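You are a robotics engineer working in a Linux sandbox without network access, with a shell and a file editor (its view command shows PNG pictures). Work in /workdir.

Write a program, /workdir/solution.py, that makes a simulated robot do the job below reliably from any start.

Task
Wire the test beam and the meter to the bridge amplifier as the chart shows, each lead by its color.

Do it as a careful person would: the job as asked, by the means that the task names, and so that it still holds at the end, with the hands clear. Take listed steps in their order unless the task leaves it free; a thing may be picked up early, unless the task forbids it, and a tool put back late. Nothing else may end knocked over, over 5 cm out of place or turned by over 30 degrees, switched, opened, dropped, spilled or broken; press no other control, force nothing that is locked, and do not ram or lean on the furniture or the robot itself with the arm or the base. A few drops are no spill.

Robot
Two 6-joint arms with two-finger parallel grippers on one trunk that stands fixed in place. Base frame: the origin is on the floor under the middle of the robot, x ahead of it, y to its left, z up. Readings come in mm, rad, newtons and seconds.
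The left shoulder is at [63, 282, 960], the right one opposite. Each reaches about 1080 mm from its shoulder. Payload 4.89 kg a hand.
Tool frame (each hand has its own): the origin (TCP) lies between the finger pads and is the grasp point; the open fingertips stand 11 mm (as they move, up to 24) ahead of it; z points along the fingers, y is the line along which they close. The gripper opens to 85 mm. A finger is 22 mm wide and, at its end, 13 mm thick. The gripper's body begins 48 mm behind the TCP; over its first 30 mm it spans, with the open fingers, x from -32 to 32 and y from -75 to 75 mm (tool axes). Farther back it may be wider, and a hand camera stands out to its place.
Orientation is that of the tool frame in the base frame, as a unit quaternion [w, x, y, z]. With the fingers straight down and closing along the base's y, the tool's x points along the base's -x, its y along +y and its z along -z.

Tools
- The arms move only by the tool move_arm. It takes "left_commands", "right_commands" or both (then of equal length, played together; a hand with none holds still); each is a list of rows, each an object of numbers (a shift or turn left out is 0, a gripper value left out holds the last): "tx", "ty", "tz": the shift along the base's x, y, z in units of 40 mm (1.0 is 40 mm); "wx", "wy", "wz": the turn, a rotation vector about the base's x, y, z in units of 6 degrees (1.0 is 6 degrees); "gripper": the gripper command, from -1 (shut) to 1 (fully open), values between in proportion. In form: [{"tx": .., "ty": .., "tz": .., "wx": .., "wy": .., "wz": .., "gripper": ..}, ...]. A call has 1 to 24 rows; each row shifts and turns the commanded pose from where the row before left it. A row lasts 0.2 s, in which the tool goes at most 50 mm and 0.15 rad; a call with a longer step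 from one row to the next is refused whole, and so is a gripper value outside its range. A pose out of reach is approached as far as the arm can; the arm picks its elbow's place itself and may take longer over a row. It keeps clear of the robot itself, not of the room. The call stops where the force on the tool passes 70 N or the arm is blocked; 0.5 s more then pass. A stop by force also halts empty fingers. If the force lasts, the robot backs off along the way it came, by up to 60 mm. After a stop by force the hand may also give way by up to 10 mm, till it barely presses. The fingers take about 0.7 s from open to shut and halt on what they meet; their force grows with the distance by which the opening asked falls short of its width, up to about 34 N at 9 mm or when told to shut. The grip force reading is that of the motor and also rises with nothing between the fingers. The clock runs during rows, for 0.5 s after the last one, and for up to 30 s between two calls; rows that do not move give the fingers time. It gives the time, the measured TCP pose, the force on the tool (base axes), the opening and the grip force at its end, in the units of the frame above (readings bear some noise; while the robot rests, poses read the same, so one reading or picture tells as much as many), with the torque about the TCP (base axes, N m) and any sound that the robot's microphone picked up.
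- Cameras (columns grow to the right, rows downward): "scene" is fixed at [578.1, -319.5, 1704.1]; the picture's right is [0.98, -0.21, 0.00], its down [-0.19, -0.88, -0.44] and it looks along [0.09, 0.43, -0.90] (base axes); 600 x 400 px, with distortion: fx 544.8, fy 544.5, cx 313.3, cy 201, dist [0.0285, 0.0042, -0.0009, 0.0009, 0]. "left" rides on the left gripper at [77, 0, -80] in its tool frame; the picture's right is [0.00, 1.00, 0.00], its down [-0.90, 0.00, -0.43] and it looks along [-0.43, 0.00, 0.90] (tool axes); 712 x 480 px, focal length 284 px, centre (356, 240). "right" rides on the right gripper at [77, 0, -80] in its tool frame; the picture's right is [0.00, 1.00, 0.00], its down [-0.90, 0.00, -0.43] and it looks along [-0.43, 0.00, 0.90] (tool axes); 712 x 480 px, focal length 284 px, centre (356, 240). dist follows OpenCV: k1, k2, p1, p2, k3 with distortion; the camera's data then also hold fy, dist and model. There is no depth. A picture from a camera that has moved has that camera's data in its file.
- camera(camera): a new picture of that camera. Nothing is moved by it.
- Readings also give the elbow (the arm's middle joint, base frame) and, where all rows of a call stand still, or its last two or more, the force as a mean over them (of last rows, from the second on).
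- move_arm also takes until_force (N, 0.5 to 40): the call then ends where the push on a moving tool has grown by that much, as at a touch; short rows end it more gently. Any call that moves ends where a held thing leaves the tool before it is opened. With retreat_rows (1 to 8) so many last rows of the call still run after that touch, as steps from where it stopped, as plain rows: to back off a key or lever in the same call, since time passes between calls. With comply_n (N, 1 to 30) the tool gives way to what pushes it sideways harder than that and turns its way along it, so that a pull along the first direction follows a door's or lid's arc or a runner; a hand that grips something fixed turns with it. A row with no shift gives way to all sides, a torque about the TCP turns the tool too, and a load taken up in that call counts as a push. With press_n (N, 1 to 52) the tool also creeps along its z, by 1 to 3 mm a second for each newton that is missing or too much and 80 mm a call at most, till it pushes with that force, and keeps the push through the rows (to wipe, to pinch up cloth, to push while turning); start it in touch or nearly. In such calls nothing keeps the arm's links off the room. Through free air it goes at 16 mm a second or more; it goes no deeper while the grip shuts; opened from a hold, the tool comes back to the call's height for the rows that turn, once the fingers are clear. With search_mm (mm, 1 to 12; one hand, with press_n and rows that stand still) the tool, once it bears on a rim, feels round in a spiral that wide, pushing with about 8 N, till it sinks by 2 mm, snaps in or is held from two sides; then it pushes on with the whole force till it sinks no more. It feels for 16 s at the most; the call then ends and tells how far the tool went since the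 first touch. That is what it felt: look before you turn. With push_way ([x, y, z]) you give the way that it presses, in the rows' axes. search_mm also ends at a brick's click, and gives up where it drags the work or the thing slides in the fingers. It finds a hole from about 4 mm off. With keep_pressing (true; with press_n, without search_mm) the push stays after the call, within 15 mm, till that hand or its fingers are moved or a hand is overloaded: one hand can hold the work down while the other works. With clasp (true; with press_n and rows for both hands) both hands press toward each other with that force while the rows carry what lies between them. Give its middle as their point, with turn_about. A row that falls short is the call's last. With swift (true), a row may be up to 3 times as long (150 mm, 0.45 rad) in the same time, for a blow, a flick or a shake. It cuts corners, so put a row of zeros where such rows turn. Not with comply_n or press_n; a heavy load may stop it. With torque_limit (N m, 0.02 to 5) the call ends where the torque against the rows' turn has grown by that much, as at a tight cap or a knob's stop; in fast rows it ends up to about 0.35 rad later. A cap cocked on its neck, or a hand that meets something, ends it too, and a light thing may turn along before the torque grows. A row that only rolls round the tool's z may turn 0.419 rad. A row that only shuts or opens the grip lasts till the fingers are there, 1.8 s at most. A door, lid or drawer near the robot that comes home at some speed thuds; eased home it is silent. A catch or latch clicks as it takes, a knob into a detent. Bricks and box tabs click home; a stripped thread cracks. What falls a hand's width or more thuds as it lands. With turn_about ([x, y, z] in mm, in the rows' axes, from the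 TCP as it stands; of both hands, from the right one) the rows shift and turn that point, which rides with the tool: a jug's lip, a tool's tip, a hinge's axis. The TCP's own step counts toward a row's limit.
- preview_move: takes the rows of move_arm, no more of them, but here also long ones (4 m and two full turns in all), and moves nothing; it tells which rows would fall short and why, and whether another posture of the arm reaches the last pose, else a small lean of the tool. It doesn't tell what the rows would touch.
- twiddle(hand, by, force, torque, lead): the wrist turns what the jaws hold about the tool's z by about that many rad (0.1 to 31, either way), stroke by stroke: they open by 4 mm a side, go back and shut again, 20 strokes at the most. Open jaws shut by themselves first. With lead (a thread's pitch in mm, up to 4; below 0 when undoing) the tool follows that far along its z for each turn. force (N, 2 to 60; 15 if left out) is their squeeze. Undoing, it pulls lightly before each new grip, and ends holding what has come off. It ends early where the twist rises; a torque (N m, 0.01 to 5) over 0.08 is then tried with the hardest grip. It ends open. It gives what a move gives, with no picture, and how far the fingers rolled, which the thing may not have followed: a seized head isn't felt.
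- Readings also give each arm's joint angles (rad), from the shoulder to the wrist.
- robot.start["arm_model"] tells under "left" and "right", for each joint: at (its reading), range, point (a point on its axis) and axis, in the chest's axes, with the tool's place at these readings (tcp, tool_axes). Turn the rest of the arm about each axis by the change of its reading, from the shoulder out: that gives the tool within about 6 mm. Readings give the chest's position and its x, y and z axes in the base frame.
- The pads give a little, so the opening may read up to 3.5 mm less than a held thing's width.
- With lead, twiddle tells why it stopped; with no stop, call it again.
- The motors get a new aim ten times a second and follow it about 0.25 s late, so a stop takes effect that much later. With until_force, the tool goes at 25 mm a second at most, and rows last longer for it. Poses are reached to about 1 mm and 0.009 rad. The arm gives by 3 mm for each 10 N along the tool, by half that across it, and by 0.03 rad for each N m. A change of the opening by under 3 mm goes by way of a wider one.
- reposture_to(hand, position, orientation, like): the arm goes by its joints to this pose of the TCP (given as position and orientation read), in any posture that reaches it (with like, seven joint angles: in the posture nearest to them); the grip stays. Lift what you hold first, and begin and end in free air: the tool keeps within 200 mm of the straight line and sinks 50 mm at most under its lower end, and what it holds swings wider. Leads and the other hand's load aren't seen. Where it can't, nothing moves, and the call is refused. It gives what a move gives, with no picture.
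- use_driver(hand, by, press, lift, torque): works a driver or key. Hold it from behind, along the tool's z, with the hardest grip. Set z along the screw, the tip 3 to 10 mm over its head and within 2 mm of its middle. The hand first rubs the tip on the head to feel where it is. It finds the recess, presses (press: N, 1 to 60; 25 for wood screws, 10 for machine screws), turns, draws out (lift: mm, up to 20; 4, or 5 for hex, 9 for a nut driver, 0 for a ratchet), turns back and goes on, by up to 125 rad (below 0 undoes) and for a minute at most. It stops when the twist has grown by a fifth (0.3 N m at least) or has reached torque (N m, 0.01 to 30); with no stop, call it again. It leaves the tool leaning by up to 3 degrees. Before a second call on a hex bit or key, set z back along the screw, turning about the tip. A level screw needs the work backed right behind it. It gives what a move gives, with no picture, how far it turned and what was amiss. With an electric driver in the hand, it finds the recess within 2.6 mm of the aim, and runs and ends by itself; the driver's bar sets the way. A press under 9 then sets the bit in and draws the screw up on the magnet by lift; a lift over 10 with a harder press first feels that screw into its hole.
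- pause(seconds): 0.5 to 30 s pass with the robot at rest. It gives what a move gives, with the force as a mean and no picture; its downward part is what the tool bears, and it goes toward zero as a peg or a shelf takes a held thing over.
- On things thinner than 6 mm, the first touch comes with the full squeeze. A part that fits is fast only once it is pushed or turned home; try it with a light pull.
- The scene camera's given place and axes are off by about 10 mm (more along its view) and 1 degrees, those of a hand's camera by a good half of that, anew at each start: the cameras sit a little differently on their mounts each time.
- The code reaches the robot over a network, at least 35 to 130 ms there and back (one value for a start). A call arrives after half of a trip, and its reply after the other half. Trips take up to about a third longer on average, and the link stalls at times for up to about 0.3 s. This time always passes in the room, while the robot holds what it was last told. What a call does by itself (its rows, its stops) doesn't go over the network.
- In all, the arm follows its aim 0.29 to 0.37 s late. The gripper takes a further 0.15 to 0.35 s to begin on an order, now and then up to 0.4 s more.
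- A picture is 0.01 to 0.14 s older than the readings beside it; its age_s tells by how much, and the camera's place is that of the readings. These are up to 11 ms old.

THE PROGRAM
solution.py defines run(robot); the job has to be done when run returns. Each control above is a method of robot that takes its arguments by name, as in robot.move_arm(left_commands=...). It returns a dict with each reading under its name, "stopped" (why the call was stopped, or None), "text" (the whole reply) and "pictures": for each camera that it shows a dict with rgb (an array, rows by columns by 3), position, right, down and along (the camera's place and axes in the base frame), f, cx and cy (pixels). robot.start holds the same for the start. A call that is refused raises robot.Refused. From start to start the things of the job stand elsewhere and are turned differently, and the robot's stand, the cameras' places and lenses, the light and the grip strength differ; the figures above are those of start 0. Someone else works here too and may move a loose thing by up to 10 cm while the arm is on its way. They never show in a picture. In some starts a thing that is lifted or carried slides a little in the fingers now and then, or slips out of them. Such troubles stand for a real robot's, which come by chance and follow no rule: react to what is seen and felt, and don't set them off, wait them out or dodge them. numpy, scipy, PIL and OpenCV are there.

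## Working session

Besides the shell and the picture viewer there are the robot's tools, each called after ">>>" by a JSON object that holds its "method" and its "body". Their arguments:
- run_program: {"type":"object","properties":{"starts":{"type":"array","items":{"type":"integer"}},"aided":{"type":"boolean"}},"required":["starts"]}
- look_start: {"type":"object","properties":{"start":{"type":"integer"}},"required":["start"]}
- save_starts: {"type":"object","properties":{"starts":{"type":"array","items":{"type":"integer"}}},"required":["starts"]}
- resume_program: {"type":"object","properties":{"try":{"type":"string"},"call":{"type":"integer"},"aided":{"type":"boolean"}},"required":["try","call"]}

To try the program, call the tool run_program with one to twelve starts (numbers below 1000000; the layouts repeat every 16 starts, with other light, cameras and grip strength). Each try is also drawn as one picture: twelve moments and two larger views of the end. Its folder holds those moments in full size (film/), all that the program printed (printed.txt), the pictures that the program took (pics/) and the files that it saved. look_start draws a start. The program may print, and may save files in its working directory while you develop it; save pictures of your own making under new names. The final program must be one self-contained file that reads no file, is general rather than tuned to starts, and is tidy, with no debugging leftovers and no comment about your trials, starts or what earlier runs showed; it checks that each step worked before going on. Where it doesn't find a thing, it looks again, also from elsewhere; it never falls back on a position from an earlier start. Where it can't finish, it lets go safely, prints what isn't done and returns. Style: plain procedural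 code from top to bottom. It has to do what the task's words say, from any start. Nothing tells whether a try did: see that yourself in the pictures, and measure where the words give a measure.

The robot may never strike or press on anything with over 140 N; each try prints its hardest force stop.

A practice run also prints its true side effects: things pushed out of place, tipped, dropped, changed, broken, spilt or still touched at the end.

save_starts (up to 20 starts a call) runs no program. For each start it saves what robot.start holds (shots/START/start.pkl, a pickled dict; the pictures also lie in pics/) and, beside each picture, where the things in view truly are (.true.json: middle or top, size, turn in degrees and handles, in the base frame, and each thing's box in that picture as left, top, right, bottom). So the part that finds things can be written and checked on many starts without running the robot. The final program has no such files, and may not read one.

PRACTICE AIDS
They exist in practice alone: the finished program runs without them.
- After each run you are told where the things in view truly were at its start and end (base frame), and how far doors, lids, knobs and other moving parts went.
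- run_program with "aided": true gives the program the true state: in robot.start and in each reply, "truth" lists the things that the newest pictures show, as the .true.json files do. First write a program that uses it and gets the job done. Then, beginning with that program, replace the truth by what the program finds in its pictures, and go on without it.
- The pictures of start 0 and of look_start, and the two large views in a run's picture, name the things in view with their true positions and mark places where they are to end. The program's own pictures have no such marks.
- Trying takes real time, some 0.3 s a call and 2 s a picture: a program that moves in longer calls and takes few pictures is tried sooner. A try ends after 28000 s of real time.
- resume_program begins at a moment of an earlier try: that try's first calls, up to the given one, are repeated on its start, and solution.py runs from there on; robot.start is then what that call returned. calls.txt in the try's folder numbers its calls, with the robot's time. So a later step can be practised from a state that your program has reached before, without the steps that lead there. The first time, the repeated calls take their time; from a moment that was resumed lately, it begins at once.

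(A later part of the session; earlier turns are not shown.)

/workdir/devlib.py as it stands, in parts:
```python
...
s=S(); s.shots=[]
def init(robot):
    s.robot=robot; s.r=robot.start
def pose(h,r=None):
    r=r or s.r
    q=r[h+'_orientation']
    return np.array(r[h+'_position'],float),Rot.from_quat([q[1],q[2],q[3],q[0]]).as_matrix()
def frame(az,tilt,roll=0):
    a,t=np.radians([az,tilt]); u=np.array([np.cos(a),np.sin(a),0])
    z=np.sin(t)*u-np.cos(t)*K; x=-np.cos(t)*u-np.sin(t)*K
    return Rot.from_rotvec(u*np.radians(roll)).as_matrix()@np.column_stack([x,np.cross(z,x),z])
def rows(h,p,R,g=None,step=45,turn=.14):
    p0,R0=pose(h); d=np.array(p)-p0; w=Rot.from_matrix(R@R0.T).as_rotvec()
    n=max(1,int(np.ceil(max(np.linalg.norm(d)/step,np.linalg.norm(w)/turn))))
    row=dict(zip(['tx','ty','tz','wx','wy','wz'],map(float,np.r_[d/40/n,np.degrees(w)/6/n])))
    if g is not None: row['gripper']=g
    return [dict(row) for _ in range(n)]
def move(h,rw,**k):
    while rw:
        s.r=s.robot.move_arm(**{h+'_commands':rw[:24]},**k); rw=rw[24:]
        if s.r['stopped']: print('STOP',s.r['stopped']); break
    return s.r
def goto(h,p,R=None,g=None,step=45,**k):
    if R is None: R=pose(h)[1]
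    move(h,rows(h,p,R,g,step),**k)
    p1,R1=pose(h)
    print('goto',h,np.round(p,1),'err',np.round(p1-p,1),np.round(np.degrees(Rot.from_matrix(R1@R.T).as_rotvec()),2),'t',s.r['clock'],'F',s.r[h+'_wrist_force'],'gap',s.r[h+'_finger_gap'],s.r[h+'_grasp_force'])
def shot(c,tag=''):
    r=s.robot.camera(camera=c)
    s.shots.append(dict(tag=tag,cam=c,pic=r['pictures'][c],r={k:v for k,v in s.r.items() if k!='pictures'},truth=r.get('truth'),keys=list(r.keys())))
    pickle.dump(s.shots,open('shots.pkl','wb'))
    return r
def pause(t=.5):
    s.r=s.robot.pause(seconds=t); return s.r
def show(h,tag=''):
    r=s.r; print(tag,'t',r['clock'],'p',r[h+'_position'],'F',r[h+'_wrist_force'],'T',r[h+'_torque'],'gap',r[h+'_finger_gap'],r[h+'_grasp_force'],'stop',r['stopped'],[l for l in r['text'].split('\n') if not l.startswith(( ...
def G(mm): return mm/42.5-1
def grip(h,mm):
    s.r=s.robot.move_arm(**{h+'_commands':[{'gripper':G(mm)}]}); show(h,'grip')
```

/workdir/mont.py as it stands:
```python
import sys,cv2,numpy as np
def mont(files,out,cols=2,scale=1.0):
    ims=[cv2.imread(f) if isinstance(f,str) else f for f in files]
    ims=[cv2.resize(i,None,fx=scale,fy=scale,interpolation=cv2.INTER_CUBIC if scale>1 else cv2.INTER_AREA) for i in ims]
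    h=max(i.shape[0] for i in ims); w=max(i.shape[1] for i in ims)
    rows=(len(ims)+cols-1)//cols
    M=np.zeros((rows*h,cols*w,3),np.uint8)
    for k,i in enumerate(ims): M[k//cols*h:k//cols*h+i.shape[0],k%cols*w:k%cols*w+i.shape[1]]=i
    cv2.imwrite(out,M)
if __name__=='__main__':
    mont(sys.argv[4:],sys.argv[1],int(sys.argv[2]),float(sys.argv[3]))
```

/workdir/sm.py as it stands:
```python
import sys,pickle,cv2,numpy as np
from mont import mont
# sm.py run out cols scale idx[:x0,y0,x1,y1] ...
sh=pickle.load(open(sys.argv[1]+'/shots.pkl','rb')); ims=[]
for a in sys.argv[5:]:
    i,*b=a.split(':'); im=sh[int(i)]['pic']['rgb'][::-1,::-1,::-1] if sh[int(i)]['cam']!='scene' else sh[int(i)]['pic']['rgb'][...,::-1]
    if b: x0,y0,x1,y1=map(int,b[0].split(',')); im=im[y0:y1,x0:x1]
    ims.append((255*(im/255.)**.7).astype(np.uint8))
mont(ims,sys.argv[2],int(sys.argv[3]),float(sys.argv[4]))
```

View /workdir/v/a.png

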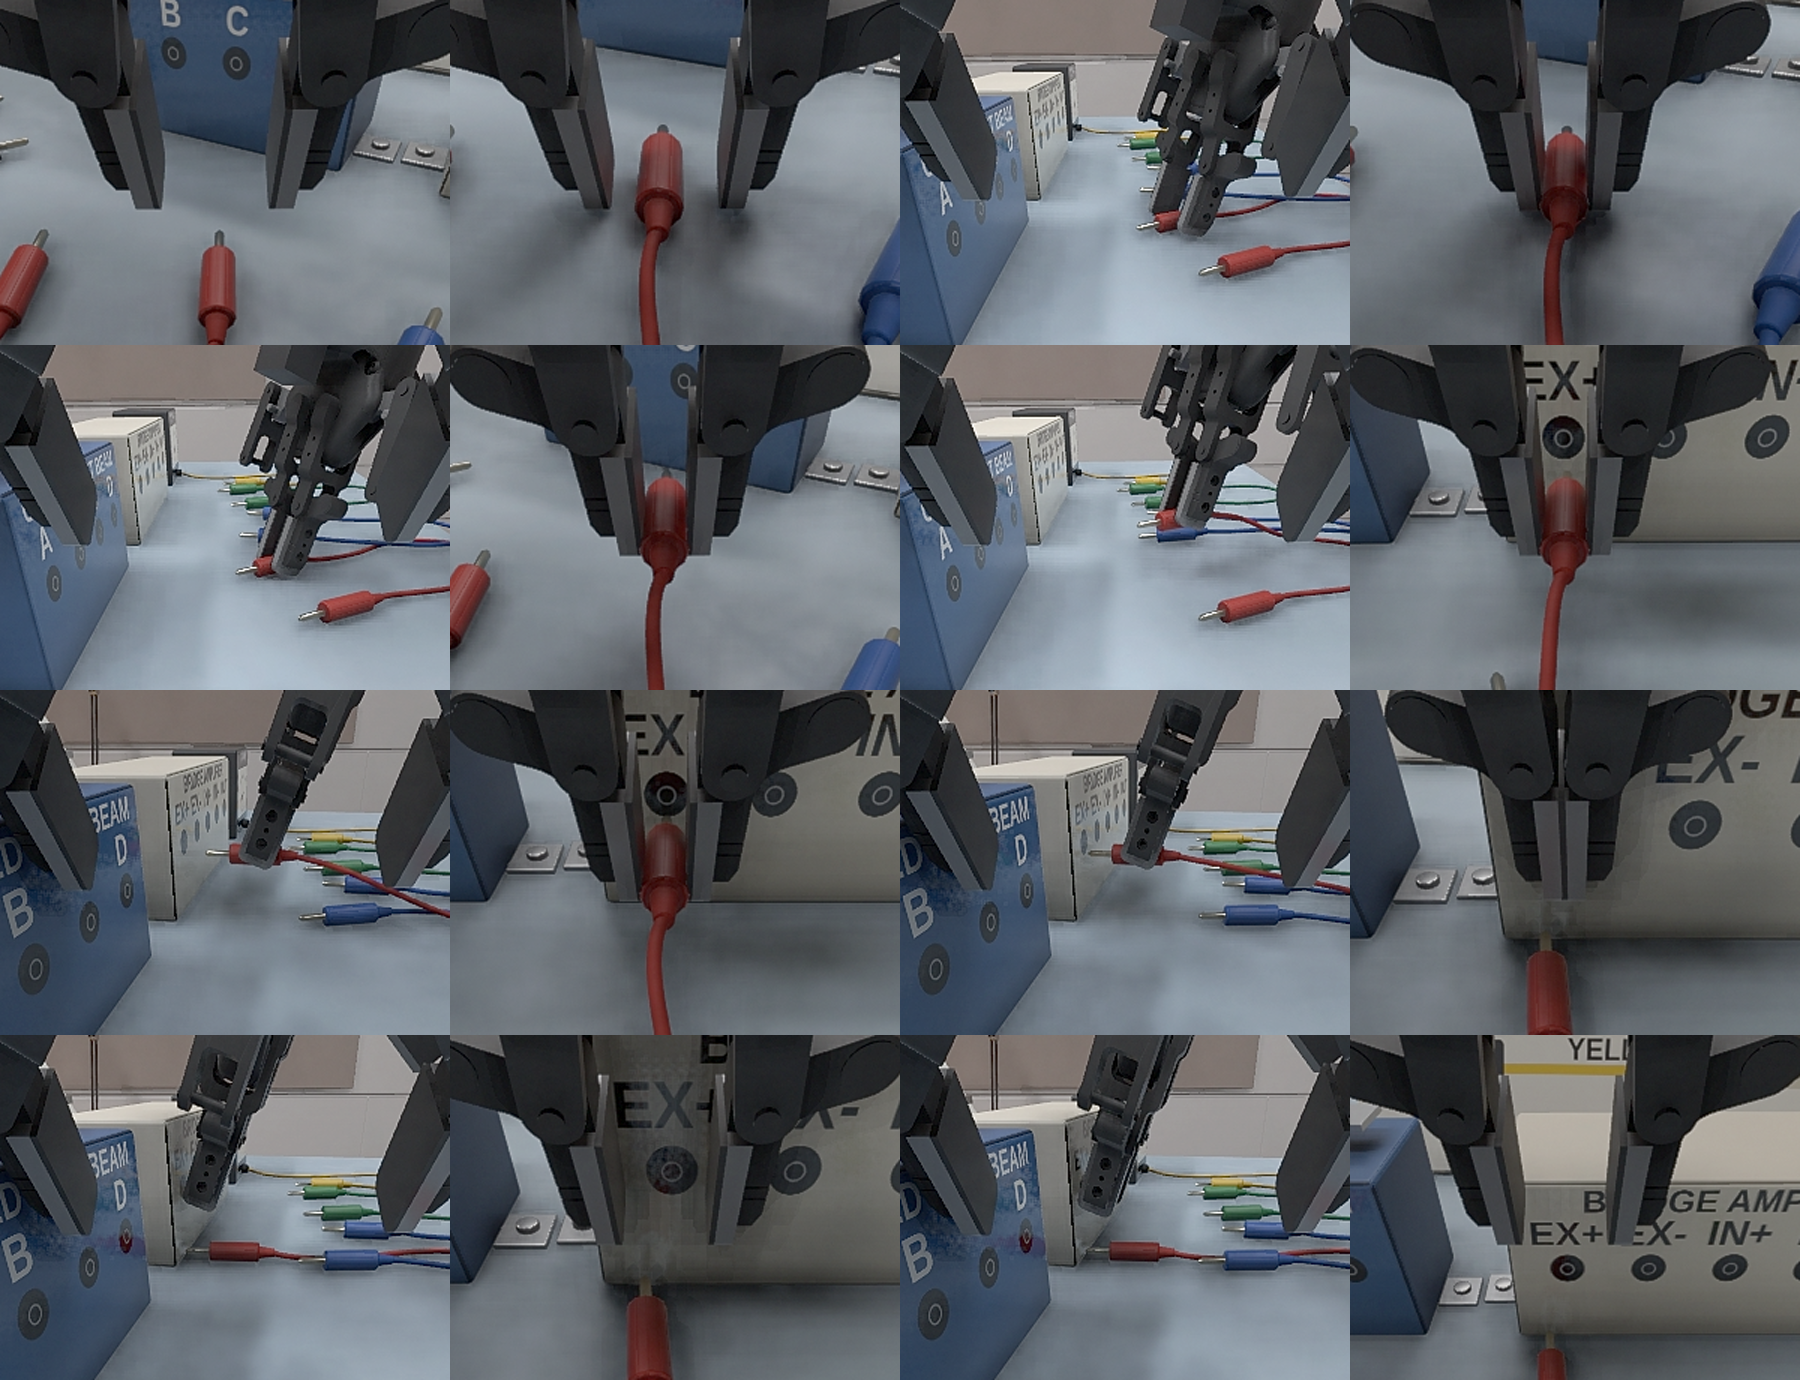

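```bash
cd /workdir; cat >> devlib.py <<'EOF'
def fine(h,p,R,n=3,tol=.3):
    for k in range(n):
        goto(h,p,R)
        if np.linalg.norm(pose(h)[0]-p)<tol: break
EOF
cat > solution.py <<'EOF'
import sys,os
sys.path.insert(0,'/workdir')
from devlib import *
def run(robot):
    init(robot)
    goto('left',[400,150,1050])
    goto('left',[440,30,830],frame(0,35))
    goto('right',[630,50,950],frame(90,0),g=G(13))
    az=117; u=np.array([np.cos(np.radians(az)),np.sin(np.radians(az)),0]); R=frame(az,15)
    c=np.array([595,6,746.5])
    p=c-u*16+[0,0,20.6]
    goto('right',p+[0,0,50],R,g=G(26)); goto('right',p+[0,0,4],R)
    fine('right',p,R,5)
    grip('right',0); pause(); show('right'); pg=pose('right')[0]; shot('right')
    goto('right',p+[0,0,40],R)
    off=c+u*24-pg; v=np.cross(K,u); off=np.array([0,off@u,off[2]]); print(off)
    R=frame(90,15); u=np.array([0,1.,0]); S=np.array([687,105.6,783.9])
    tip=lambda d: S-u*d-off
    goto('right',tip(15),R)
    goto('left',[560,50,820],frame(10,35))
    fine('right',tip(4),R,5); pause(); show('right');shot('right'); shot('left')
    for k in range(14):
        move('right',[dict(ty=2/40),{},{},{}]); show('right',f'in{k}')
        if k%4==3: shot('right'); shot('left')
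        if abs(s.r['right_wrist_force'][1])>18: break
    shot('right'); shot('left')
    for k in range(5):
        move('right',[dict(ty=-1/40),{},{},{}]); show('right',f'out{k}')
        if s.r['right_wrist_force'][1]>3: break
    grip('right',24); shot('right'); shot('left')
    goto('right',tip(0)+[0,-10,60],R); pause(); shot('right'); shot('left')
    goto('right',[650,-100,950],frame(90,20),g=1); r=shot('right'); print([t for t in r['truth'] if t['name']=='red plug'])
EOF
```

```text
(no output)
```

>>> {"method": "run_program", "body": {"starts": [0], "aided": true}}

```text
start 0: the program ran to its end; ended at 65 s after 60 calls; force stops 0; side effects: none; picture: runs/004_start0/film.png
truly, at the start (base frame, mm): red lead middle [612.0, -109.0, 743.0]; red plug middle [531.0, -26.0, 746.0], turned 27.0 degrees; red plug middle [595.0, 6.0, 746.0], turned 27.0 degrees; black lead middle [351.0, -43.0, 743.0]; black plug middle [379.0, 70.0, 746.0], turned -32.0 degrees; black plug middle [440.0, 32.0, 746.0], turned -32.0 degrees; green lead middle [841.0, -94.0, 743.0]; green plug middle [781.0, 5.0, 746.0], turned 13.0 degrees; green plug middle [850.0, 22.0, 746.0], turned 13.0 degrees; blue lead middle [686.0, -115.0, 744.0]; blue plug middle [666.0, -1.0, 746.0], turned -8.0 degrees; blue plug middle [737.0, -10.0, 746.0], turned -8.0 degrees; yellow lead middle [944.0, -27.0, 743.0]; yellow plug middle [890.0, 14.0, 746.0], turned 7.0 degrees; wiring chart middle [731.0, 372.0, 873.0], turned -4.0 degrees
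truly, at the end (base frame, mm): red lead middle [660.0, -50.0, 755.0]; red plug middle [529.0, -27.0, 747.0], turned 52.0 degrees; red plug middle [686.0, 97.0, 785.0], turned 0.0 degrees; black lead middle [351.0, -43.0, 743.0]; black plug middle [379.0, 70.0, 746.0], turned -32.0 degrees; black plug middle [440.0, 32.0, 746.0], turned -32.0 degrees; green lead middle [841.0, -94.0, 743.0]; green plug middle [781.0, 5.0, 746.0], turned 13.0 degrees; green plug middle [850.0, 22.0, 746.0], turned 13.0 degrees; blue lead middle [710.0, -114.0, 743.0]; blue plug middle [672.0, 3.0, 747.0], turned 7.0 degrees; blue plug middle [737.0, -10.0, 747.0], turned 2.0 degrees; yellow lead middle [944.0, -27.0, 743.0]; yellow plug middle [890.0, 14.0, 746.0], turned 7.0 degrees; wiring chart middle [731.0, 372.0, 873.0], turned -4.0 degrees
] gap 12.9 33.5 stop None []
in1 t 30.1 p [687.5, 64.5, 804.6] F [-0.5, -0.6, -0.2] T [-0.01, 0.03, 0.03] gap 12.9 33.8 stop None []
in2 t 31.7 p [687.0, 65.1, 804.9] F [-1.1, -3.9, 0.5] T [-0.04, 0.07, 0.02] gap 12.9 34.0 stop None []
in3 t 33.2 p [686.7, 66.2, 805.7] F [-0.6, -8.3, 2.6] T [-0.08, 0.04, 0.06] gap 12.9 33.5 stop None []
in4 t 35.0 p [686.3, 69.6, 806.4] F [-1.8, -4.0, 2.6] T [0.0, 0.05, 0.05] gap 12.9 33.9 stop None []
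in5 t 36.5 p [686.5, 71.6, 806.2] F [-3.5, -2.0, 2.2] T [0.01, 0.11, 0.13] gap 12.9 33.1 stop None []
in6 t 38.0 p [686.5, 73.6, 806.3] F [-3.6, -3.9, 2.6] T [0.05, 0.11, 0.16] gap 12.9 33.3 stop None []
in7 t 39.6 p [686.6, 74.4, 806.3] F [-3.7, -6.0, 3.5] T [0.02, 0.07, 0.17] gap 12.9 33.6 stop None []
in8 t 41.4 p [686.7, 75.4, 806.5] F [-5.1, -8.3, 3.2] T [-0.05, 0.11, 0.19] gap 12.9 33.5 stop None []
in9 t 42.9 p [686.7, 76.3, 805.8] F [-6.0, -11.0, 4.0] T [-0.17, 0.11, 0.2] gap 12.9 33.5 stop None []
in10 t 44.5 p [686.6, 79.4, 805.6] F [-5.8, -11.5, 3.6] T [-0.19, 0.13, 0.22] gap 12.9 33.7 stop None ['heard: snap']
in11 t 46.0 p [686.4, 80.5, 805.8] F [-3.6, -12.0, 2.9] T [-0.2, 0.1, 0.1] gap 12.9 33.6 stop None []
in12 t 47.8 p [686.4, 80.6, 805.9] F [-4.8, -16.5, 2.8] T [-0.3, 0.1, 0.16] gap 12.9 33.7 stop None []
in13 t 49.3 p [686.7, 81.3, 806.1] F [-7.2, -20.8, 3.6] T [-0.37, 0.11, 0.15] gap 12.9 33.8 stop None []
out0 t 51.2 p [686.7, 81.3, 806.0] F [-6.5, -20.3, 3.2] T [-0.43, 0.13, 0.18] gap 12.9 33.5 stop None []
out1 t 52.7 p [686.7, 81.2, 805.9] F [-6.0, -14.4, 2.3] T [-0.33, 0.15, 0.15] gap 12.9 33.8 stop None []
out2 t 54.2 p [686.7, 81.2, 805.9] F [-5.8, -14.7, 2.3] T [-0.35, 0.16, 0.17] gap 12.9 33.9 stop None []
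out3 t 55.7 p [686.8, 81.1, 805.8] F [-6.1, -9.5, 3.7] T [-0.17, 0.16, 0.22] gap 12.9 33.6 stop None []
out4 t 57.3 p [686.6, 81.1, 805.8] F [-5.0, -8.4, 1.5] T [-0.19, 0.09, 0.14] gap 12.9 33.3 stop None []
grip t 59.4 p [686.6, 81.1, 806.1] F [-0.1, 0.3, -0.6] T [0.01, 0.02, -0.03] gap 23.7 0.1 stop None []
goto right [687.   54.9 865.4] err [ 1.1  1.7 -2.2] [ 0.61 -0.13 -0.26] t 60.9 F [-0.4, 0.3, -0.1] gap 23.7 0.1
goto right [ 650 -100  950] err [1.3 2.  0.8] [-0.05 -0.23 -0.12] t 64.9 F [-0.9, -0.5, -0.1] gap 85.4 0.1
[{'name': 'red plug', 'centre': [529.0, -27.0, 747.0], 'size': [13.0, 13.0, 48.0], 'yaw': 52.0, 'tilt': 90, 'foot_top_z': [739.0, 754.0]}, {'name': 'red plug', 'centre': [686.0, 97.0, 785.0], 'size': [13.0, 13.0, 48.0], 'yaw': 0.0, 'tilt': 91, 'foot_top_z': [777.0, 792.0]}]
```

```bash
cd /workdir; cut -c1-330 runs/004_start0/printed.txt | head -70; python3 -c "
import pickle;print(len(pickle.load(open('runs/004_start0/shots.pkl','rb'))))"
```

```text
goto left [ 400  150 1050] err [ 0.6  0.8 -0.1] [ 0.11 -0.23  0.  ] t 2.3 F [0.8, -0.5, 0.8] gap 85.2 0.0
goto left [440  30 830] err [-0.8  0.7 -0.4] [0.   0.31 0.  ] t 4.3 F [-0.1, 0.5, 0.5] gap 85.2 0.0
goto right [630  50 950] err [-1.4  0.6  1.2] [-0.16  0.16  0.  ] t 7.4 F [0.8, 0.4, 0.9] gap 13.1 0.2
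goto right [602.3  -8.3 817.1] err [ 0.4 -0.3 -1.1] [ 0.27 -0.2   0.04] t 8.9 F [0.1, 0.4, 0.9] gap 26.0 0.0
goto right [602.3  -8.3 771.1] err [ 1.1 -0.3 -0.9] [-0.06  0.4  -0.07] t 9.9 F [0.2, 0.1, 0.5] gap 26.0 0.0
goto right [602.3  -8.3 767.1] err [-0.2  0.3  0.1] [-0.26 -0.14 -0.12] t 10.8 F [0.4, 0.2, -0.1] gap 26.0 0.1
goto right [602.3  -8.3 767.1] err [-0.5 -0.8 -0.1] [ 0.29 -0.35 -0.08] t 11.7 F [-0.2, -0.3, 0.1] gap 26.0 0.1
goto right [602.3  -8.3 767.1] err [-0.5 -0.8 -0.3] [-0.02  0.26 -0.15] t 12.7 F [0.0, 0.0, 0.0] gap 26.0 0.0
goto right [602.3  -8.3 767.1] err [ 1.2  1.3 -0.4] [-0.23 -0.2   0.39] t 13.6 F [-0.1, 0.6, -0.3] gap 26.0 0.1
goto right [602.3  -8.3 767.1] err [ 0.5 -0.5  0.9] [ 0.33  0.18 -0.18] t 14.5 F [-0.3, -0.4, -0.4] gap 26.0 0.0
grip t 16.0 p [602.8, -8.8, 768.0] F [-0.1, -0.6, -1.1] T [-0.02, -0.01, 0.01] gap 12.9 33.7 stop None []
 t 17.1 p [602.8, -8.8, 768.0] F [0.1, 0.2, 0.5] T [0.0, -0.02, -0.04] gap 12.9 33.7 stop None []
goto right [602.3  -8.3 807.1] err [1.  0.7 0.9] [-0.26 -0.14 -0.12] t 18.2 F [-0.7, 0.5, 0.0] gap 12.9 33.9
[  0.          40.72802246 -21.5       ]
goto right [687.   49.9 805.4] err [-0.3  0.1  0.8] [ 0.45 -0.19  0.22] t 19.7 F [0.7, -1.2, -0.4] gap 12.9 34.1
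goto left [560  50 820] err [-1.2 -1.7 -0.6] [-0.19 -0.07  0.16] t 21.1 F [0.5, 0.8, -0.4] gap 85.2 0.1
goto right [687.   60.9 805.4] err [-1.3  0.2 -0.5] [-0.06  0.01 -0.08] t 22.0 F [-0.1, 0.0, 0.1] gap 12.9 34.0
goto right [687.   60.9 805.4] err [-0.1 -0.6 -0.6] [-0.06  0.01 -0.08] t 22.9 F [-0.5, 0.8, 0.5] gap 12.9 33.6
goto right [687.   60.9 805.4] err [-0.1 -0.5 -0.6] [-0.06  0.01 -0.08] t 23.8 F [-0.6, 0.0, -0.7] gap 12.9 33.3
goto right [687.   60.9 805.4] err [-0.3  0.6  0.4] [-0.06  0.01 -0.08] t 24.8 F [-0.3, 0.2, -0.5] gap 12.9 33.7
goto right [687.   60.9 805.4] err [-0.3  0.6  0.4] [-0.06  0.01 -0.08] t 25.7 F [0.6, -0.9, 0.1] gap 12.9 34.0
 t 26.8 p [686.7, 61.5, 805.8] F [0.8, 0.7, -0.8] T [0.0, 0.0, 0.0] gap 12.9 33.6 stop None []
in0 t 28.6 p [687.1, 62.4, 805.6] F [0.5, -0.1, 0.0] T [0.01, 0.0, 0.02] gap 12.9 33.5 stop None []
in1 t 30.1 p [687.5, 64.5, 804.6] F [-0.5, -0.6, -0.2] T [-0.01, 0.03, 0.03] gap 12.9 33.8 stop None []
in2 t 31.7 p [687.0, 65.1, 804.9] F [-1.1, -3.9, 0.5] T [-0.04, 0.07, 0.02] gap 12.9 34.0 stop None []
in3 t 33.2 p [686.7, 66.2, 805.7] F [-0.6, -8.3, 2.6] T [-0.08, 0.04, 0.06] gap 12.9 33.5 stop None []
in4 t 35.0 p [686.3, 69.6, 806.4] F [-1.8, -4.0, 2.6] T [0.0, 0.05, 0.05] gap 12.9 33.9 stop None []
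in5 t 36.5 p [686.5, 71.6, 806.2] F [-3.5, -2.0, 2.2] T [0.01, 0.11, 0.13] gap 12.9 33.1 stop None []
in6 t 38.0 p [686.5, 73.6, 806.3] F [-3.6, -3.9, 2.6] T [0.05, 0.11, 0.16] gap 12.9 33.3 stop None []
in7 t 39.6 p [686.6, 74.4, 806.3] F [-3.7, -6.0, 3.5] T [0.02, 0.07, 0.17] gap 12.9 33.6 stop None []
in8 t 41.4 p [686.7, 75.4, 806.5] F [-5.1, -8.3, 3.2] T [-0.05, 0.11, 0.19] gap 12.9 33.5 stop None []
in9 t 42.9 p [686.7, 76.3, 805.8] F [-6.0, -11.0, 4.0] T [-0.17, 0.11, 0.2] gap 12.9 33.5 stop None []
in10 t 44.5 p [686.6, 79.4, 805.6] F [-5.8, -11.5, 3.6] T [-0.19, 0.13, 0.22] gap 12.9 33.7 stop None ['heard: snap']
in11 t 46.0 p [686.4, 80.5, 805.8] F [-3.6, -12.0, 2.9] T [-0.2, 0.1, 0.1] gap 12.9 33.6 stop None []
in12 t 47.8 p [686.4, 80.6, 805.9] F [-4.8, -16.5, 2.8] T [-0.3, 0.1, 0.16] gap 12.9 33.7 stop None []
in13 t 49.3 p [686.7, 81.3, 806.1] F [-7.2, -20.8, 3.6] T [-0.37, 0.11, 0.15] gap 12.9 33.8 stop None []
out0 t 51.2 p [686.7, 81.3, 806.0] F [-6.5, -20.3, 3.2] T [-0.43, 0.13, 0.18] gap 12.9 33.5 stop None []
out1 t 52.7 p [686.7, 81.2, 805.9] F [-6.0, -14.4, 2.3] T [-0.33, 0.15, 0.15] gap 12.9 33.8 stop None []
out2 t 54.2 p [686.7, 81.2, 805.9] F [-5.8, -14.7, 2.3] T [-0.35, 0.16, 0.17] gap 12.9 33.9 stop None []
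out3 t 55.7 p [686.8, 81.1, 805.8] F [-6.1, -9.5, 3.7] T [-0.17, 0.16, 0.22] gap 12.9 33.6 stop None []
out4 t 57.3 p [686.6, 81.1, 805.8] F [-5.0, -8.4, 1.5] T [-0.19, 0.09, 0.14] gap 12.9 33.3 stop None []
grip t 59.4 p [686.6, 81.1, 806.1] F [-0.1, 0.3, -0.6] T [0.01, 0.02, -0.03] gap 23.7 0.1 stop None []
goto right [687.   54.9 865.4] err [ 1.1  1.7 -2.2] [ 0.61 -0.13 -0.26] t 60.9 F [-0.4, 0.3, -0.1] gap 23.7 0.1
goto right [ 650 -100  950] err [1.3 2.  0.8] [-0.05 -0.23 -0.12] t 64.9 F [-0.9, -0.5, -0.1] gap 85.4 0.1
[{'name': 'red plug', 'centre': [529.0, -27.0, 747.0], 'size': [13.0, 13.0, 48.0], 'yaw': 52.0, 'tilt': 90, 'foot_top_z': [739.0, 754.0]}, {'name': 'red plug', 'centre': [686.0, 97.0, 785.0], 'size': [13.0, 13.0, 48.0], 'yaw': 0.0, 'tilt': 91, 'foot_top_z': [777.0, 792.0]}]
16
```

```bash
cd /workdir; python3 sm.py runs/004_start0 v/a.png 4 2.2 {1..14}:246,80,446,240; python3 sm.py runs/004_start0 v/b.png 2 1.25 13 15
```

```text
(no output)
```

View /workdir/v/a.png

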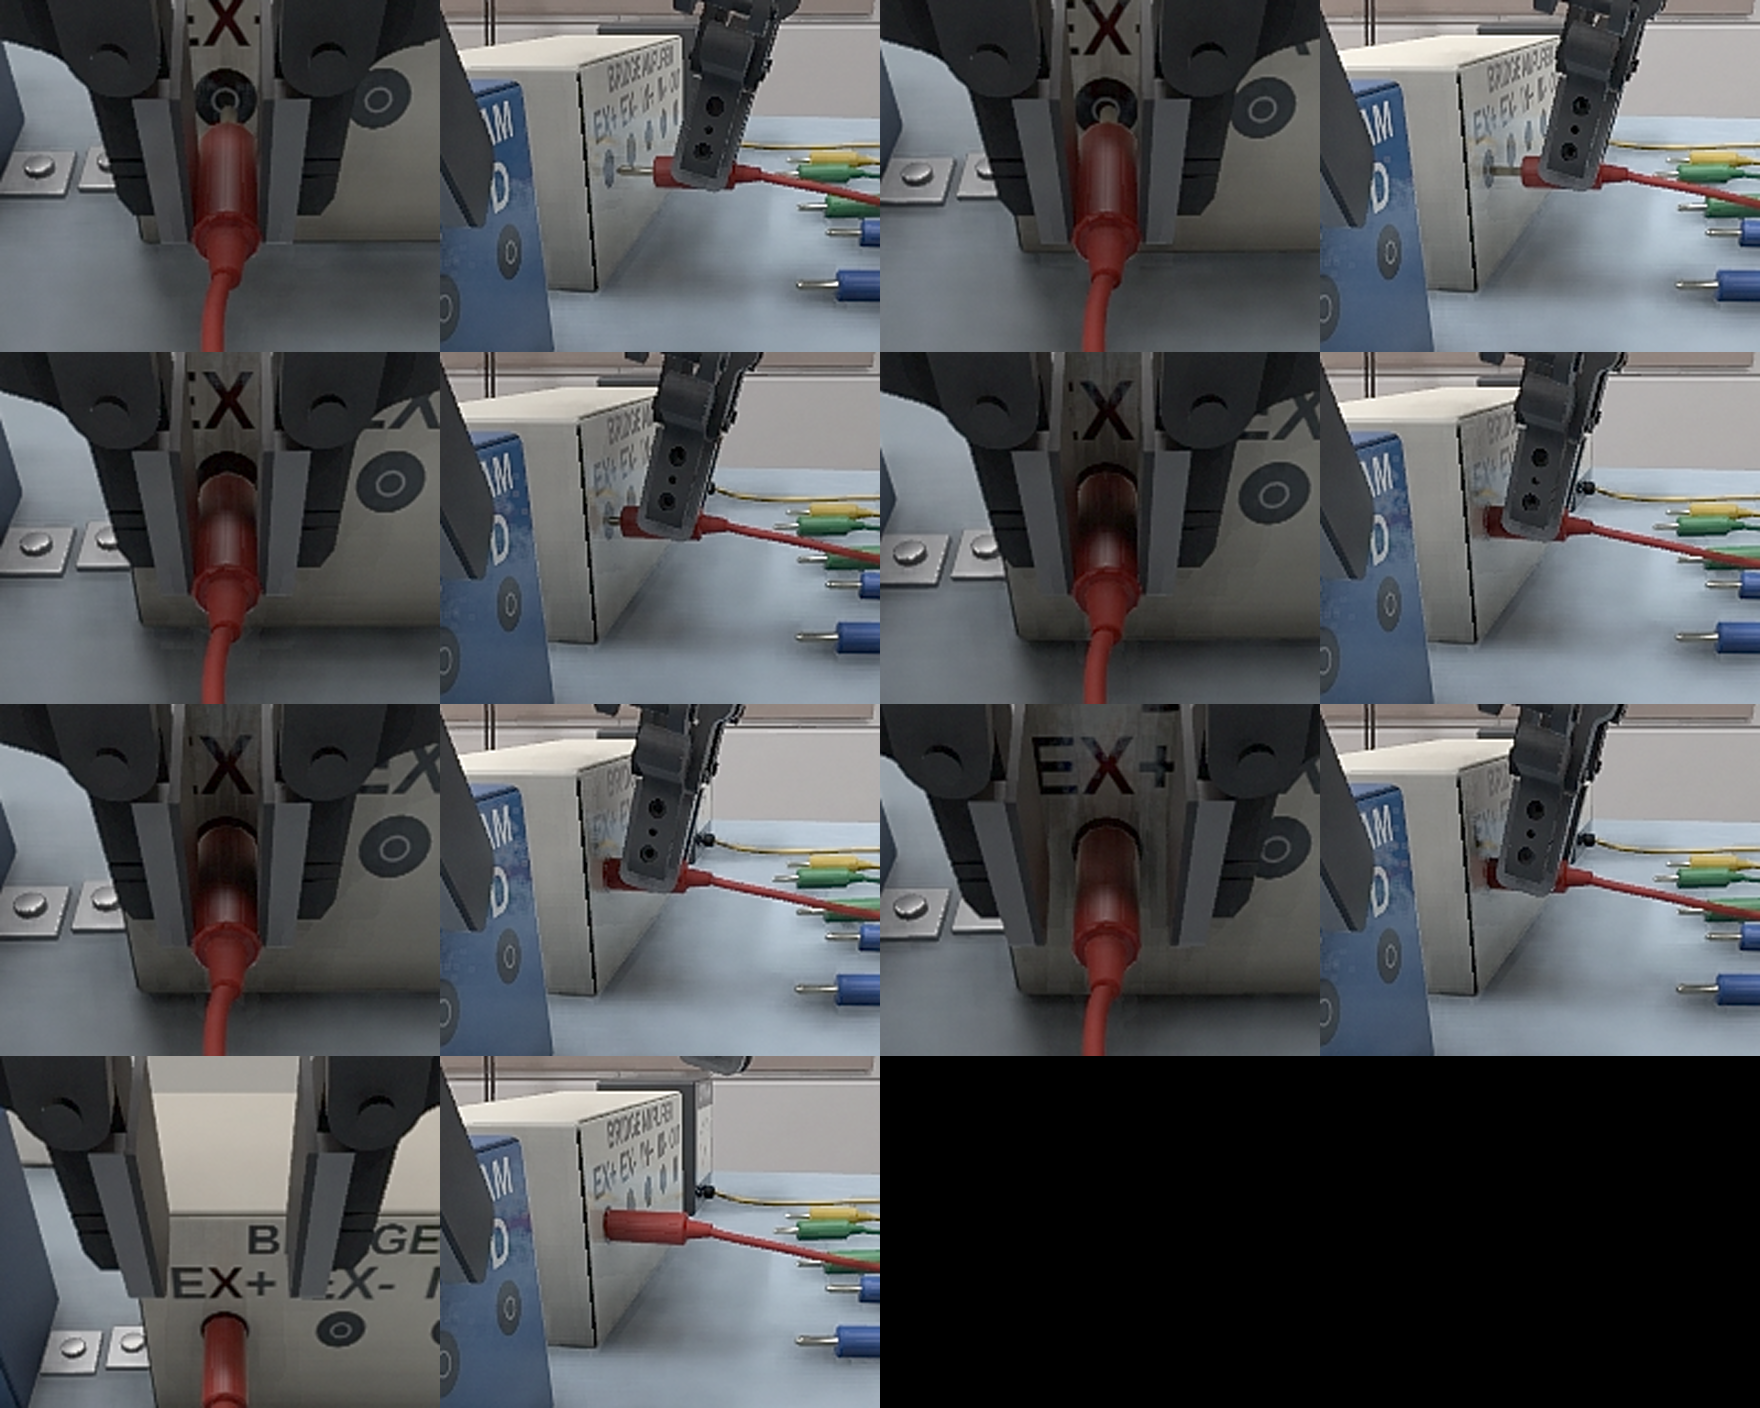

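View /workdir/v/b.png

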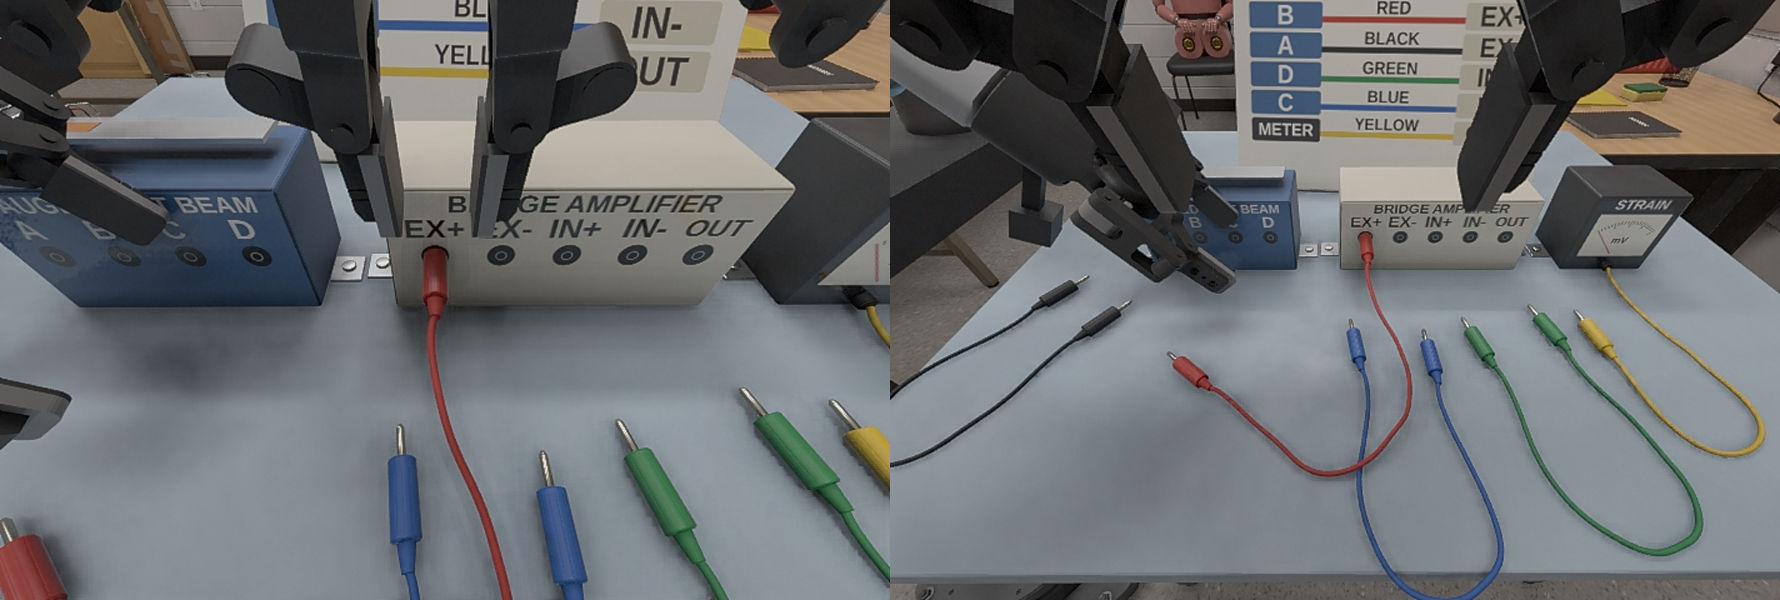

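```bash
cd /workdir; sed -n 15,26p runs/004_start0/calls.txt; cat > solution.py <<'EOF'
import sys,os
sys.path.insert(0,'/workdir')
from devlib import *
def run(robot):
    init(robot)
    R=frame(90,15); P=np.array([686.2,60,806.3])
    for dx,dz in [(0,0),(2,0),(3,0),(0,-2),(0,-3),(0,3)]:
        goto('right',P+[dx,0,dz],R); goto('right',P+[dx,0,dz],R)
        move('right',[dict(ty=2/40)]*7,until_force=7); s.r['stopped']=bool(s.r['stopped']); s.r['text']='';show('right',f'push {dx} {dz}')
        move('right',[dict(ty=-5/40)]*3)
    for dx,dz in [(3,0),(0,-4),(-3,3)]:
        goto('right',P+[dx,2,dz],R)
        move('right',[{}],press_n=15,search_mm=5,push_way=[0,1,0]); show('right',f'search {dx} {dz}')
        shot('left')
        for k in range(8):
            move('right',[dict(ty=-3/40)]); show('right','pull')
            if s.r['right_position'][1]<70: break
        move('right',[dict(ty=-5/40)]*2)
    shot('left')
    print(robot.preview_move(right_commands=rows('right',[950,20,767],frame(90,15),step=100)))
    print(robot.preview_move(right_commands=rows('right',[850,20,767],frame(90,15),step=100)))
EOF
```

```text
15 19.7 s move_arm
16 21.1 s move_arm
17 22.0 s move_arm
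18 22.9 s move_arm
19 23.8 s move_arm
20 24.8 s move_arm
21 25.7 s move_arm
22 26.8 s pause
23 26.9 s camera
24 27.1 s camera
25 28.6 s move_arm
26 30.1 s move_arm
```

>>> {"method": "resume_program", "body": {"try": "004_start0", "call": 21, "aided": true}}

```text
start 0: the program ran to its end; ended at 124 s after 56 calls; force stops 0; side effects: wire red b is still touched; picture: runs/005_start0/film.png
truly, at the start (base frame, mm): red lead middle [612.0, -109.0, 743.0]; red plug middle [531.0, -26.0, 746.0], turned 27.0 degrees; red plug middle [595.0, 6.0, 746.0], turned 27.0 degrees; black lead middle [351.0, -43.0, 743.0]; black plug middle [379.0, 70.0, 746.0], turned -32.0 degrees; black plug middle [440.0, 32.0, 746.0], turned -32.0 degrees; green lead middle [841.0, -94.0, 743.0]; green plug middle [781.0, 5.0, 746.0], turned 13.0 degrees; green plug middle [850.0, 22.0, 746.0], turned 13.0 degrees; blue lead middle [686.0, -115.0, 744.0]; blue plug middle [666.0, -1.0, 746.0], turned -8.0 degrees; blue plug middle [737.0, -10.0, 746.0], turned -8.0 degrees; yellow lead middle [944.0, -27.0, 743.0]; yellow plug middle [890.0, 14.0, 746.0], turned 7.0 degrees; wiring chart middle [731.0, 372.0, 873.0], turned -4.0 degrees
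truly, at the end (base frame, mm): red lead middle [667.0, -44.0, 781.0]; red plug middle [526.0, -29.0, 747.0], turned 72.0 degrees; red plug middle [687.0, 63.0, 780.0], turned 10.0 degrees; black lead middle [351.0, -43.0, 743.0]; black plug middle [379.0, 70.0, 746.0], turned -32.0 degrees; black plug middle [440.0, 32.0, 746.0], turned -32.0 degrees; green lead middle [841.0, -94.0, 743.0]; green plug middle [781.0, 5.0, 746.0], turned 13.0 degrees; green plug middle [850.0, 22.0, 746.0], turned 13.0 degrees; blue lead middle [709.0, -114.0, 743.0]; blue plug middle [672.0, 3.0, 747.0], turned 7.0 degrees; blue plug middle [737.0, -10.0, 747.0], turned 1.0 degrees; yellow lead middle [944.0, -27.0, 743.0]; yellow plug middle [890.0, 14.0, 746.0], turned 7.0 degrees; wiring chart middle [731.0, 372.0, 873.0], turned -4.0 degrees
.0, 873.0], 'size': [420.0, 193.0, 265.0], 'yaw': -4.0, 'tilt': 0, 'foot_top_z': [740.0, 1005.0]}], 'pictures': {}}
{'stopped': None, 'text': 'every row is in reach', 'every row is in reach': '', 'truth': [{'name': 'red lead', 'centre': [667.0, -44.0, 781.0], 'corners': [[688.0, 48.0, 809.0], [557.0, -39.0, 747.0], [662.0, -88.0, 746.0], [716.0, -66.0, 798.0]], 'top_z': 828.0}, {'name': 'red plug', 'centre': [526.0, -29.0, 747.0], 'size': [13.0, 13.0, 48.0], 'yaw': 72.0, 'tilt': 90, 'foot_top_z': [737.0, 756.0]}, {'name': 'red plug', 'centre': [687.0, 63.0, 780.0], 'size': [13.0, 13.0, 48.0], 'yaw': 10.0, 'tilt': 26, 'foot_top_z': [755.0, 805.0]}, {'name': 'black lead', 'centre': [351.0, -43.0, 743.0], 'corners': [[362.0, 42.0, 746.0], [301.0, -69.0, 742.0], [350.0, -103.0, 742.0], [423.0, 4.0, 746.0]], 'top_z': 746.0}, {'name': 'black plug', 'centre': [379.0, 70.0, 746.0], 'size': [13.0, 13.0, 48.0], 'yaw': -32.0, 'tilt': 90, 'foot_top_z':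 [740.0, 753.0]}, {'name': 'black plug', 'centre': [440.0, 32.0, 746.0], 'size': [13.0, 13.0, 48.0], 'yaw': -32.0, 'tilt': 90, 'foot_top_z': [740.0, 753.0]}, {'name': 'green lead', 'centre': [841.0, -94.0, 743.0], 'corners': [[858.0, -9.0, 746.0], [788.0, -26.0, 746.0], [824.0, -148.0, 742.0], [883.0, -137.0, 742.0]], 'top_z': 746.0}, {'name': 'green plug', 'centre': [781.0, 5.0, 746.0], 'size': [13.0, 13.0, 48.0], 'yaw': 13.0, 'tilt': 90, 'foot_top_z': [740.0, 753.0]}, {'name': 'green plug', 'centre': [850.0, 22.0, 746.0], 'size': [13.0, 13.0, 48.0], 'yaw': 13.0, 'tilt': 90, 'foot_top_z': [740.0, 753.0]}, {'name': 'blue lead', 'centre': [709.0, -114.0, 743.0], 'corners': [[737.0, -42.0, 747.0], [676.0, -29.0, 747.0], [691.0, -171.0, 742.0], [747.0, -161.0, 742.0]], 'top_z': 747.0}, {'name': 'blue plug', 'centre': [672.0, 3.0, 747.0], 'size': [13.0, 13.0, 48.0], 'yaw': 7.0, 'tilt': 90, 'foot_top_z': [740.0, 753.0]}, {'name': 'blue plug', 'centre': [737.0, -10.0, 747.0], 'size': [13.0, 13.0, 48.0], 'yaw': 1.0, 'tilt': 90, 'foot_top_z': [740.0, 753.0]}, {'name': 'yellow lead', 'centre': [944.0, -27.0, 743.0], 'corners': [[950.0, 96.0, 750.0], [950.0, 96.0, 750.0], [918.0, -94.0, 742.0], [971.0, -81.0, 742.0]], 'top_z': 750.0}, {'name': 'yellow plug', 'centre': [890.0, 14.0, 746.0], 'size': [13.0, 13.0, 48.0], 'yaw': 7.0, 'tilt': 90, 'foot_top_z': [740.0, 753.0]}, {'name': 'wiring chart', 'centre': [731.0, 372.0, 873.0], 'size': [420.0, 193.0, 265.0], 'yaw': -4.0, 'tilt': 0, 'foot_top_z': [740.0, 1005.0]}], 'pictures': {}}
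```

```bash
cd /workdir; cut -c1-600 runs/005*/printed.txt | grep -v ^STOP | head -90
```

```text
goto right [686.2  60.  806.3] err [ 0.5 -0.2  0.8] [-0.13  0.08  0.01] t 26.4 F [-0.4, 0.3, -0.4] gap 12.7 34.1
goto right [686.2  60.  806.3] err [ 0.4 -0.3 -0.7] [ 0.27 -0.    0.  ] t 27.3 F [1.3, -0.6, 0.3] gap 12.7 33.8
push 0 0 t 29.2 p [686.5, 66.6, 806.0] F [-0.4, 0.6, 0.2] T [0.01, 0.02, 0.05] gap 12.7 33.8 stop True ['']
goto right [688.2  60.  806.3] err [-1.  -0.1 -0.4] [ 0.27 -0.    0.  ] t 31.4 F [-0.3, -0.3, -0.4] gap 12.7 34.3
goto right [688.2  60.  806.3] err [ 0.5 -0.6  0.7] [-0.21  0.16  0.02] t 32.4 F [-0.2, -0.3, 0.6] gap 12.7 33.5
push 2 0 t 34.1 p [688.9, 65.0, 806.7] F [-0.5, -1.4, -0.8] T [-0.08, 0.01, 0.02] gap 12.7 33.8 stop True ['']
goto right [689.2  60.  806.3] err [-0.3  0.  -0.6] [-0.13  0.08  0.01] t 36.4 F [0.6, 0.0, -1.1] gap 12.7 33.6
goto right [689.2  60.  806.3] err [ 0.8 -0.3  0.5] [-0.13  0.08  0.01] t 37.3 F [-0.6, 0.2, 0.7] gap 12.7 33.1
push 3 0 t 39.1 p [690.2, 65.0, 806.6] F [0.3, -1.2, -0.4] T [-0.04, 0.02, -0.01] gap 12.7 33.8 stop True ['']
goto right [686.2  60.  804.3] err [-0.5 -0.3  0.3] [ 0.29 -0.05  0.4 ] t 41.3 F [0.2, 0.3, -0.5] gap 12.7 33.4
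goto right [686.2  60.  804.3] err [0.5 1.  0.4] [-0.22  0.01 -0.08] t 42.3 F [-0.2, 0.6, 0.7] gap 12.7 33.7
push 0 -2 t 44.0 p [687.1, 64.9, 803.8] F [-1.0, -2.5, 0.2] T [-0.01, 0.01, 0.0] gap 12.7 33.5 stop True ['']
goto right [686.2  60.  803.3] err [1.  0.9 0.1] [ 0.27 -0.    0.  ] t 46.4 F [-0.4, 0.1, 0.1] gap 12.7 33.4
goto right [686.2  60.  803.3] err [ 0.1 -1.3 -1. ] [ 0.11 -0.    0.  ] t 47.3 F [-0.1, 0.2, -0.5] gap 12.7 33.9
push 0 -3 t 49.1 p [686.0, 64.8, 802.3] F [0.6, -1.3, -0.3] T [-0.05, 0.02, 0.02] gap 12.7 33.7 stop True ['']
goto right [686.2  60.  809.3] err [-0.1 -0.9  0.7] [ 0.11 -0.    0.  ] t 51.4 F [-0.4, -0.5, 0.3] gap 12.7 34.3
goto right [686.2  60.  809.3] err [ 0.3  0.  -0.4] [ 0.11 -0.    0.  ] t 52.3 F [-0.7, 0.5, 0.0] gap 12.7 34.2
push 0 3 t 54.4 p [686.4, 72.6, 807.3] F [-3.0, -2.9, -1.1] T [-0.08, 0.09, 0.11] gap 12.7 33.8 stop False ['']
goto right [689.2  62.  806.3] err [-0.1  0.1 -0.9] [-0.21  0.14  0.18] t 56.7 F [0.0, 0.2, 0.1] gap 12.7 33.5
search 3 0 t 74.2 p [689.7, 72.0, 801.6] F [0.1, -6.5, 1.5] T [-0.18, -0.02, -0.06] gap 12.7 33.8 stop None ['the right tool went since the first touch: [0.5, 6.5, -4.5]']
pull t 75.3 p [688.7, 71.4, 801.1] F [-0.1, -1.1, -0.9] T [-0.03, 0.03, 0.0] gap 12.7 33.1 stop None []
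pull t 76.2 p [688.9, 68.3, 800.9] F [0.2, 0.3, 0.1] T [0.02, -0.01, 0.01] gap 12.7 33.8 stop None []
goto right [686.2  62.  802.3] err [-0.4  0.2 -0.6] [-0.06  0.17 -0.06] t 78.3 F [0.1, 0.1, -1.1] gap 12.7 33.9
search 0 -4 t 86.2 p [686.3, 89.5, 806.4] F [-0.1, -1.6, -0.9] T [0.02, -0.02, 0.02] gap 12.7 33.8 stop stopped in row 1 (right hand): it sank and bears again, or is held from two sides; the commanded pose is now the measured one ['the right tool went since the first touch: [-0.3, 16.7, 3.2]', 'stopped in row 1 (right hand): it sank and bears again, or is held from two sides; the commanded pose is now the measured one']
pull t 87.3 p [685.7, 87.2, 805.4] F [0.5, 0.3, -0.5] T [0.01, -0.03, -0.01] gap 12.7 33.8 stop None []
pull t 88.2 p [686.1, 83.3, 805.8] F [-0.4, -0.5, -1.4] T [0.07, 0.0, 0.01] gap 12.7 33.8 stop None []
pull t 89.2 p [686.9, 81.0, 806.2] F [0.1, 1.0, -0.4] T [-0.02, -0.04, -0.01] gap 12.7 33.7 stop None []
pull t 90.1 p [686.2, 78.1, 806.2] F [-0.2, -0.1, -1.0] T [0.01, 0.0, 0.02] gap 12.7 33.6 stop None []
pull t 91.0 p [687.3, 74.4, 806.1] F [0.1, -0.3, 0.4] T [0.03, 0.0, -0.03] gap 12.7 34.0 stop None []
pull t 91.9 p [686.5, 71.4, 805.7] F [-0.7, 0.1, 0.8] T [-0.01, 0.01, -0.01] gap 12.7 34.2 stop None []
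pull t 92.8 p [687.0, 69.1, 805.6] F [-0.7, 0.4, 0.4] T [0.0, -0.04, -0.05] gap 12.7 33.9 stop None []
goto right [683.2  62.  809.3] err [0.  0.6 0.4] [-0.13 -0.24 -0.03] t 94.9 F [0.2, 0.3, -0.6] gap 12.7 33.5
search -3 3 t 114.6 p [686.1, 88.3, 816.0] F [-4.3, -7.9, 0.8] T [-0.13, 0.12, 0.1] gap 12.7 34.1 stop None ['the right tool went since the first touch: [2.6, 0.0, 5.7]']
pull t 115.7 p [687.4, 88.1, 816.2] F [0.7, 0.0, 0.1] T [-0.02, 0.04, 0.06] gap 12.7 34.1 stop None []
pull t 116.6 p [687.7, 84.7, 815.9] F [-0.8, 0.2, -0.2] T [-0.01, -0.04, 0.02] gap 12.7 34.0 stop None []
pull t 117.5 p [688.2, 81.5, 816.0] F [0.1, 0.5, -0.9] T [0.01, -0.03, 0.03] gap 12.7 33.6 stop None []
pull t 118.5 p [687.2, 78.4, 815.8] F [0.2, 0.3, -0.9] T [0.01, -0.02, 0.01] gap 12.7 33.8 stop None []
pull t 119.4 p [687.4, 75.0, 815.5] F [0.2, -0.3, -0.7] T [-0.02, 0.02, -0.03] gap 12.7 33.6 stop None []
pull t 120.3 p [686.9, 73.1, 815.6] F [-0.1, 0.1, -0.8] T [-0.01, -0.01, -0.02] gap 12.7 33.4 stop None []
pull t 121.2 p [687.3, 70.0, 815.6] F [0.4, 0.0, 0.4] T [0.03, 0.0, 0.01] gap 12.7 33.8 stop None []
pull t 122.2 p [686.8, 67.1, 815.6] F [-0.1, 0.9, 0.3] T [0.03, 0.0, 0.01] gap 12.7 33.5 stop None []
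{'stopped': None, 'text': 'right hand would fall short: row 3 (row 3: joint 3 at its end (1 is at the shoulder); short by 45.0 mm and 0.0 rad; no clear posture reaches the last pose from here)', 'right hand would fall short': 'row 3 (row 3: joint 3 at its end (1 is at the shoulder); short by 45.0 mm and 0.0 rad; no clear posture reaches the last pose from here)', 'truth': [{'name': 'red lead', 'centre': [667.0, -44.0, 781.0], 'corners': [[688.0, 48.0, 809.0], [557.0, -39.0, 747.0], [662.0, -88.0, 746.0], [716.0, -66.0, 798.0]], 'top_z': 828.0}, {'name': 'red plug', 'centre': [526.0, -29.0, 747
{'stopped': None, 'text': 'every row is in reach', 'every row is in reach': '', 'truth': [{'name': 'red lead', 'centre': [667.0, -44.0, 781.0], 'corners': [[688.0, 48.0, 809.0], [557.0, -39.0, 747.0], [662.0, -88.0, 746.0], [716.0, -66.0, 798.0]], 'top_z': 828.0}, {'name': 'red plug', 'centre': [526.0, -29.0, 747.0], 'size': [13.0, 13.0, 48.0], 'yaw': 72.0, 'tilt': 90, 'foot_top_z': [737.0, 756.0]}, {'name': 'red plug', 'centre': [687.0, 63.0, 780.0], 'size': [13.0, 13.0, 48.0], 'yaw': 10.0, 'tilt': 26, 'foot_top_z': [755.0, 805.0]}, {'name': 'black lead', 'centre': [351.0, -43.0, 743.0], 'cor
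```

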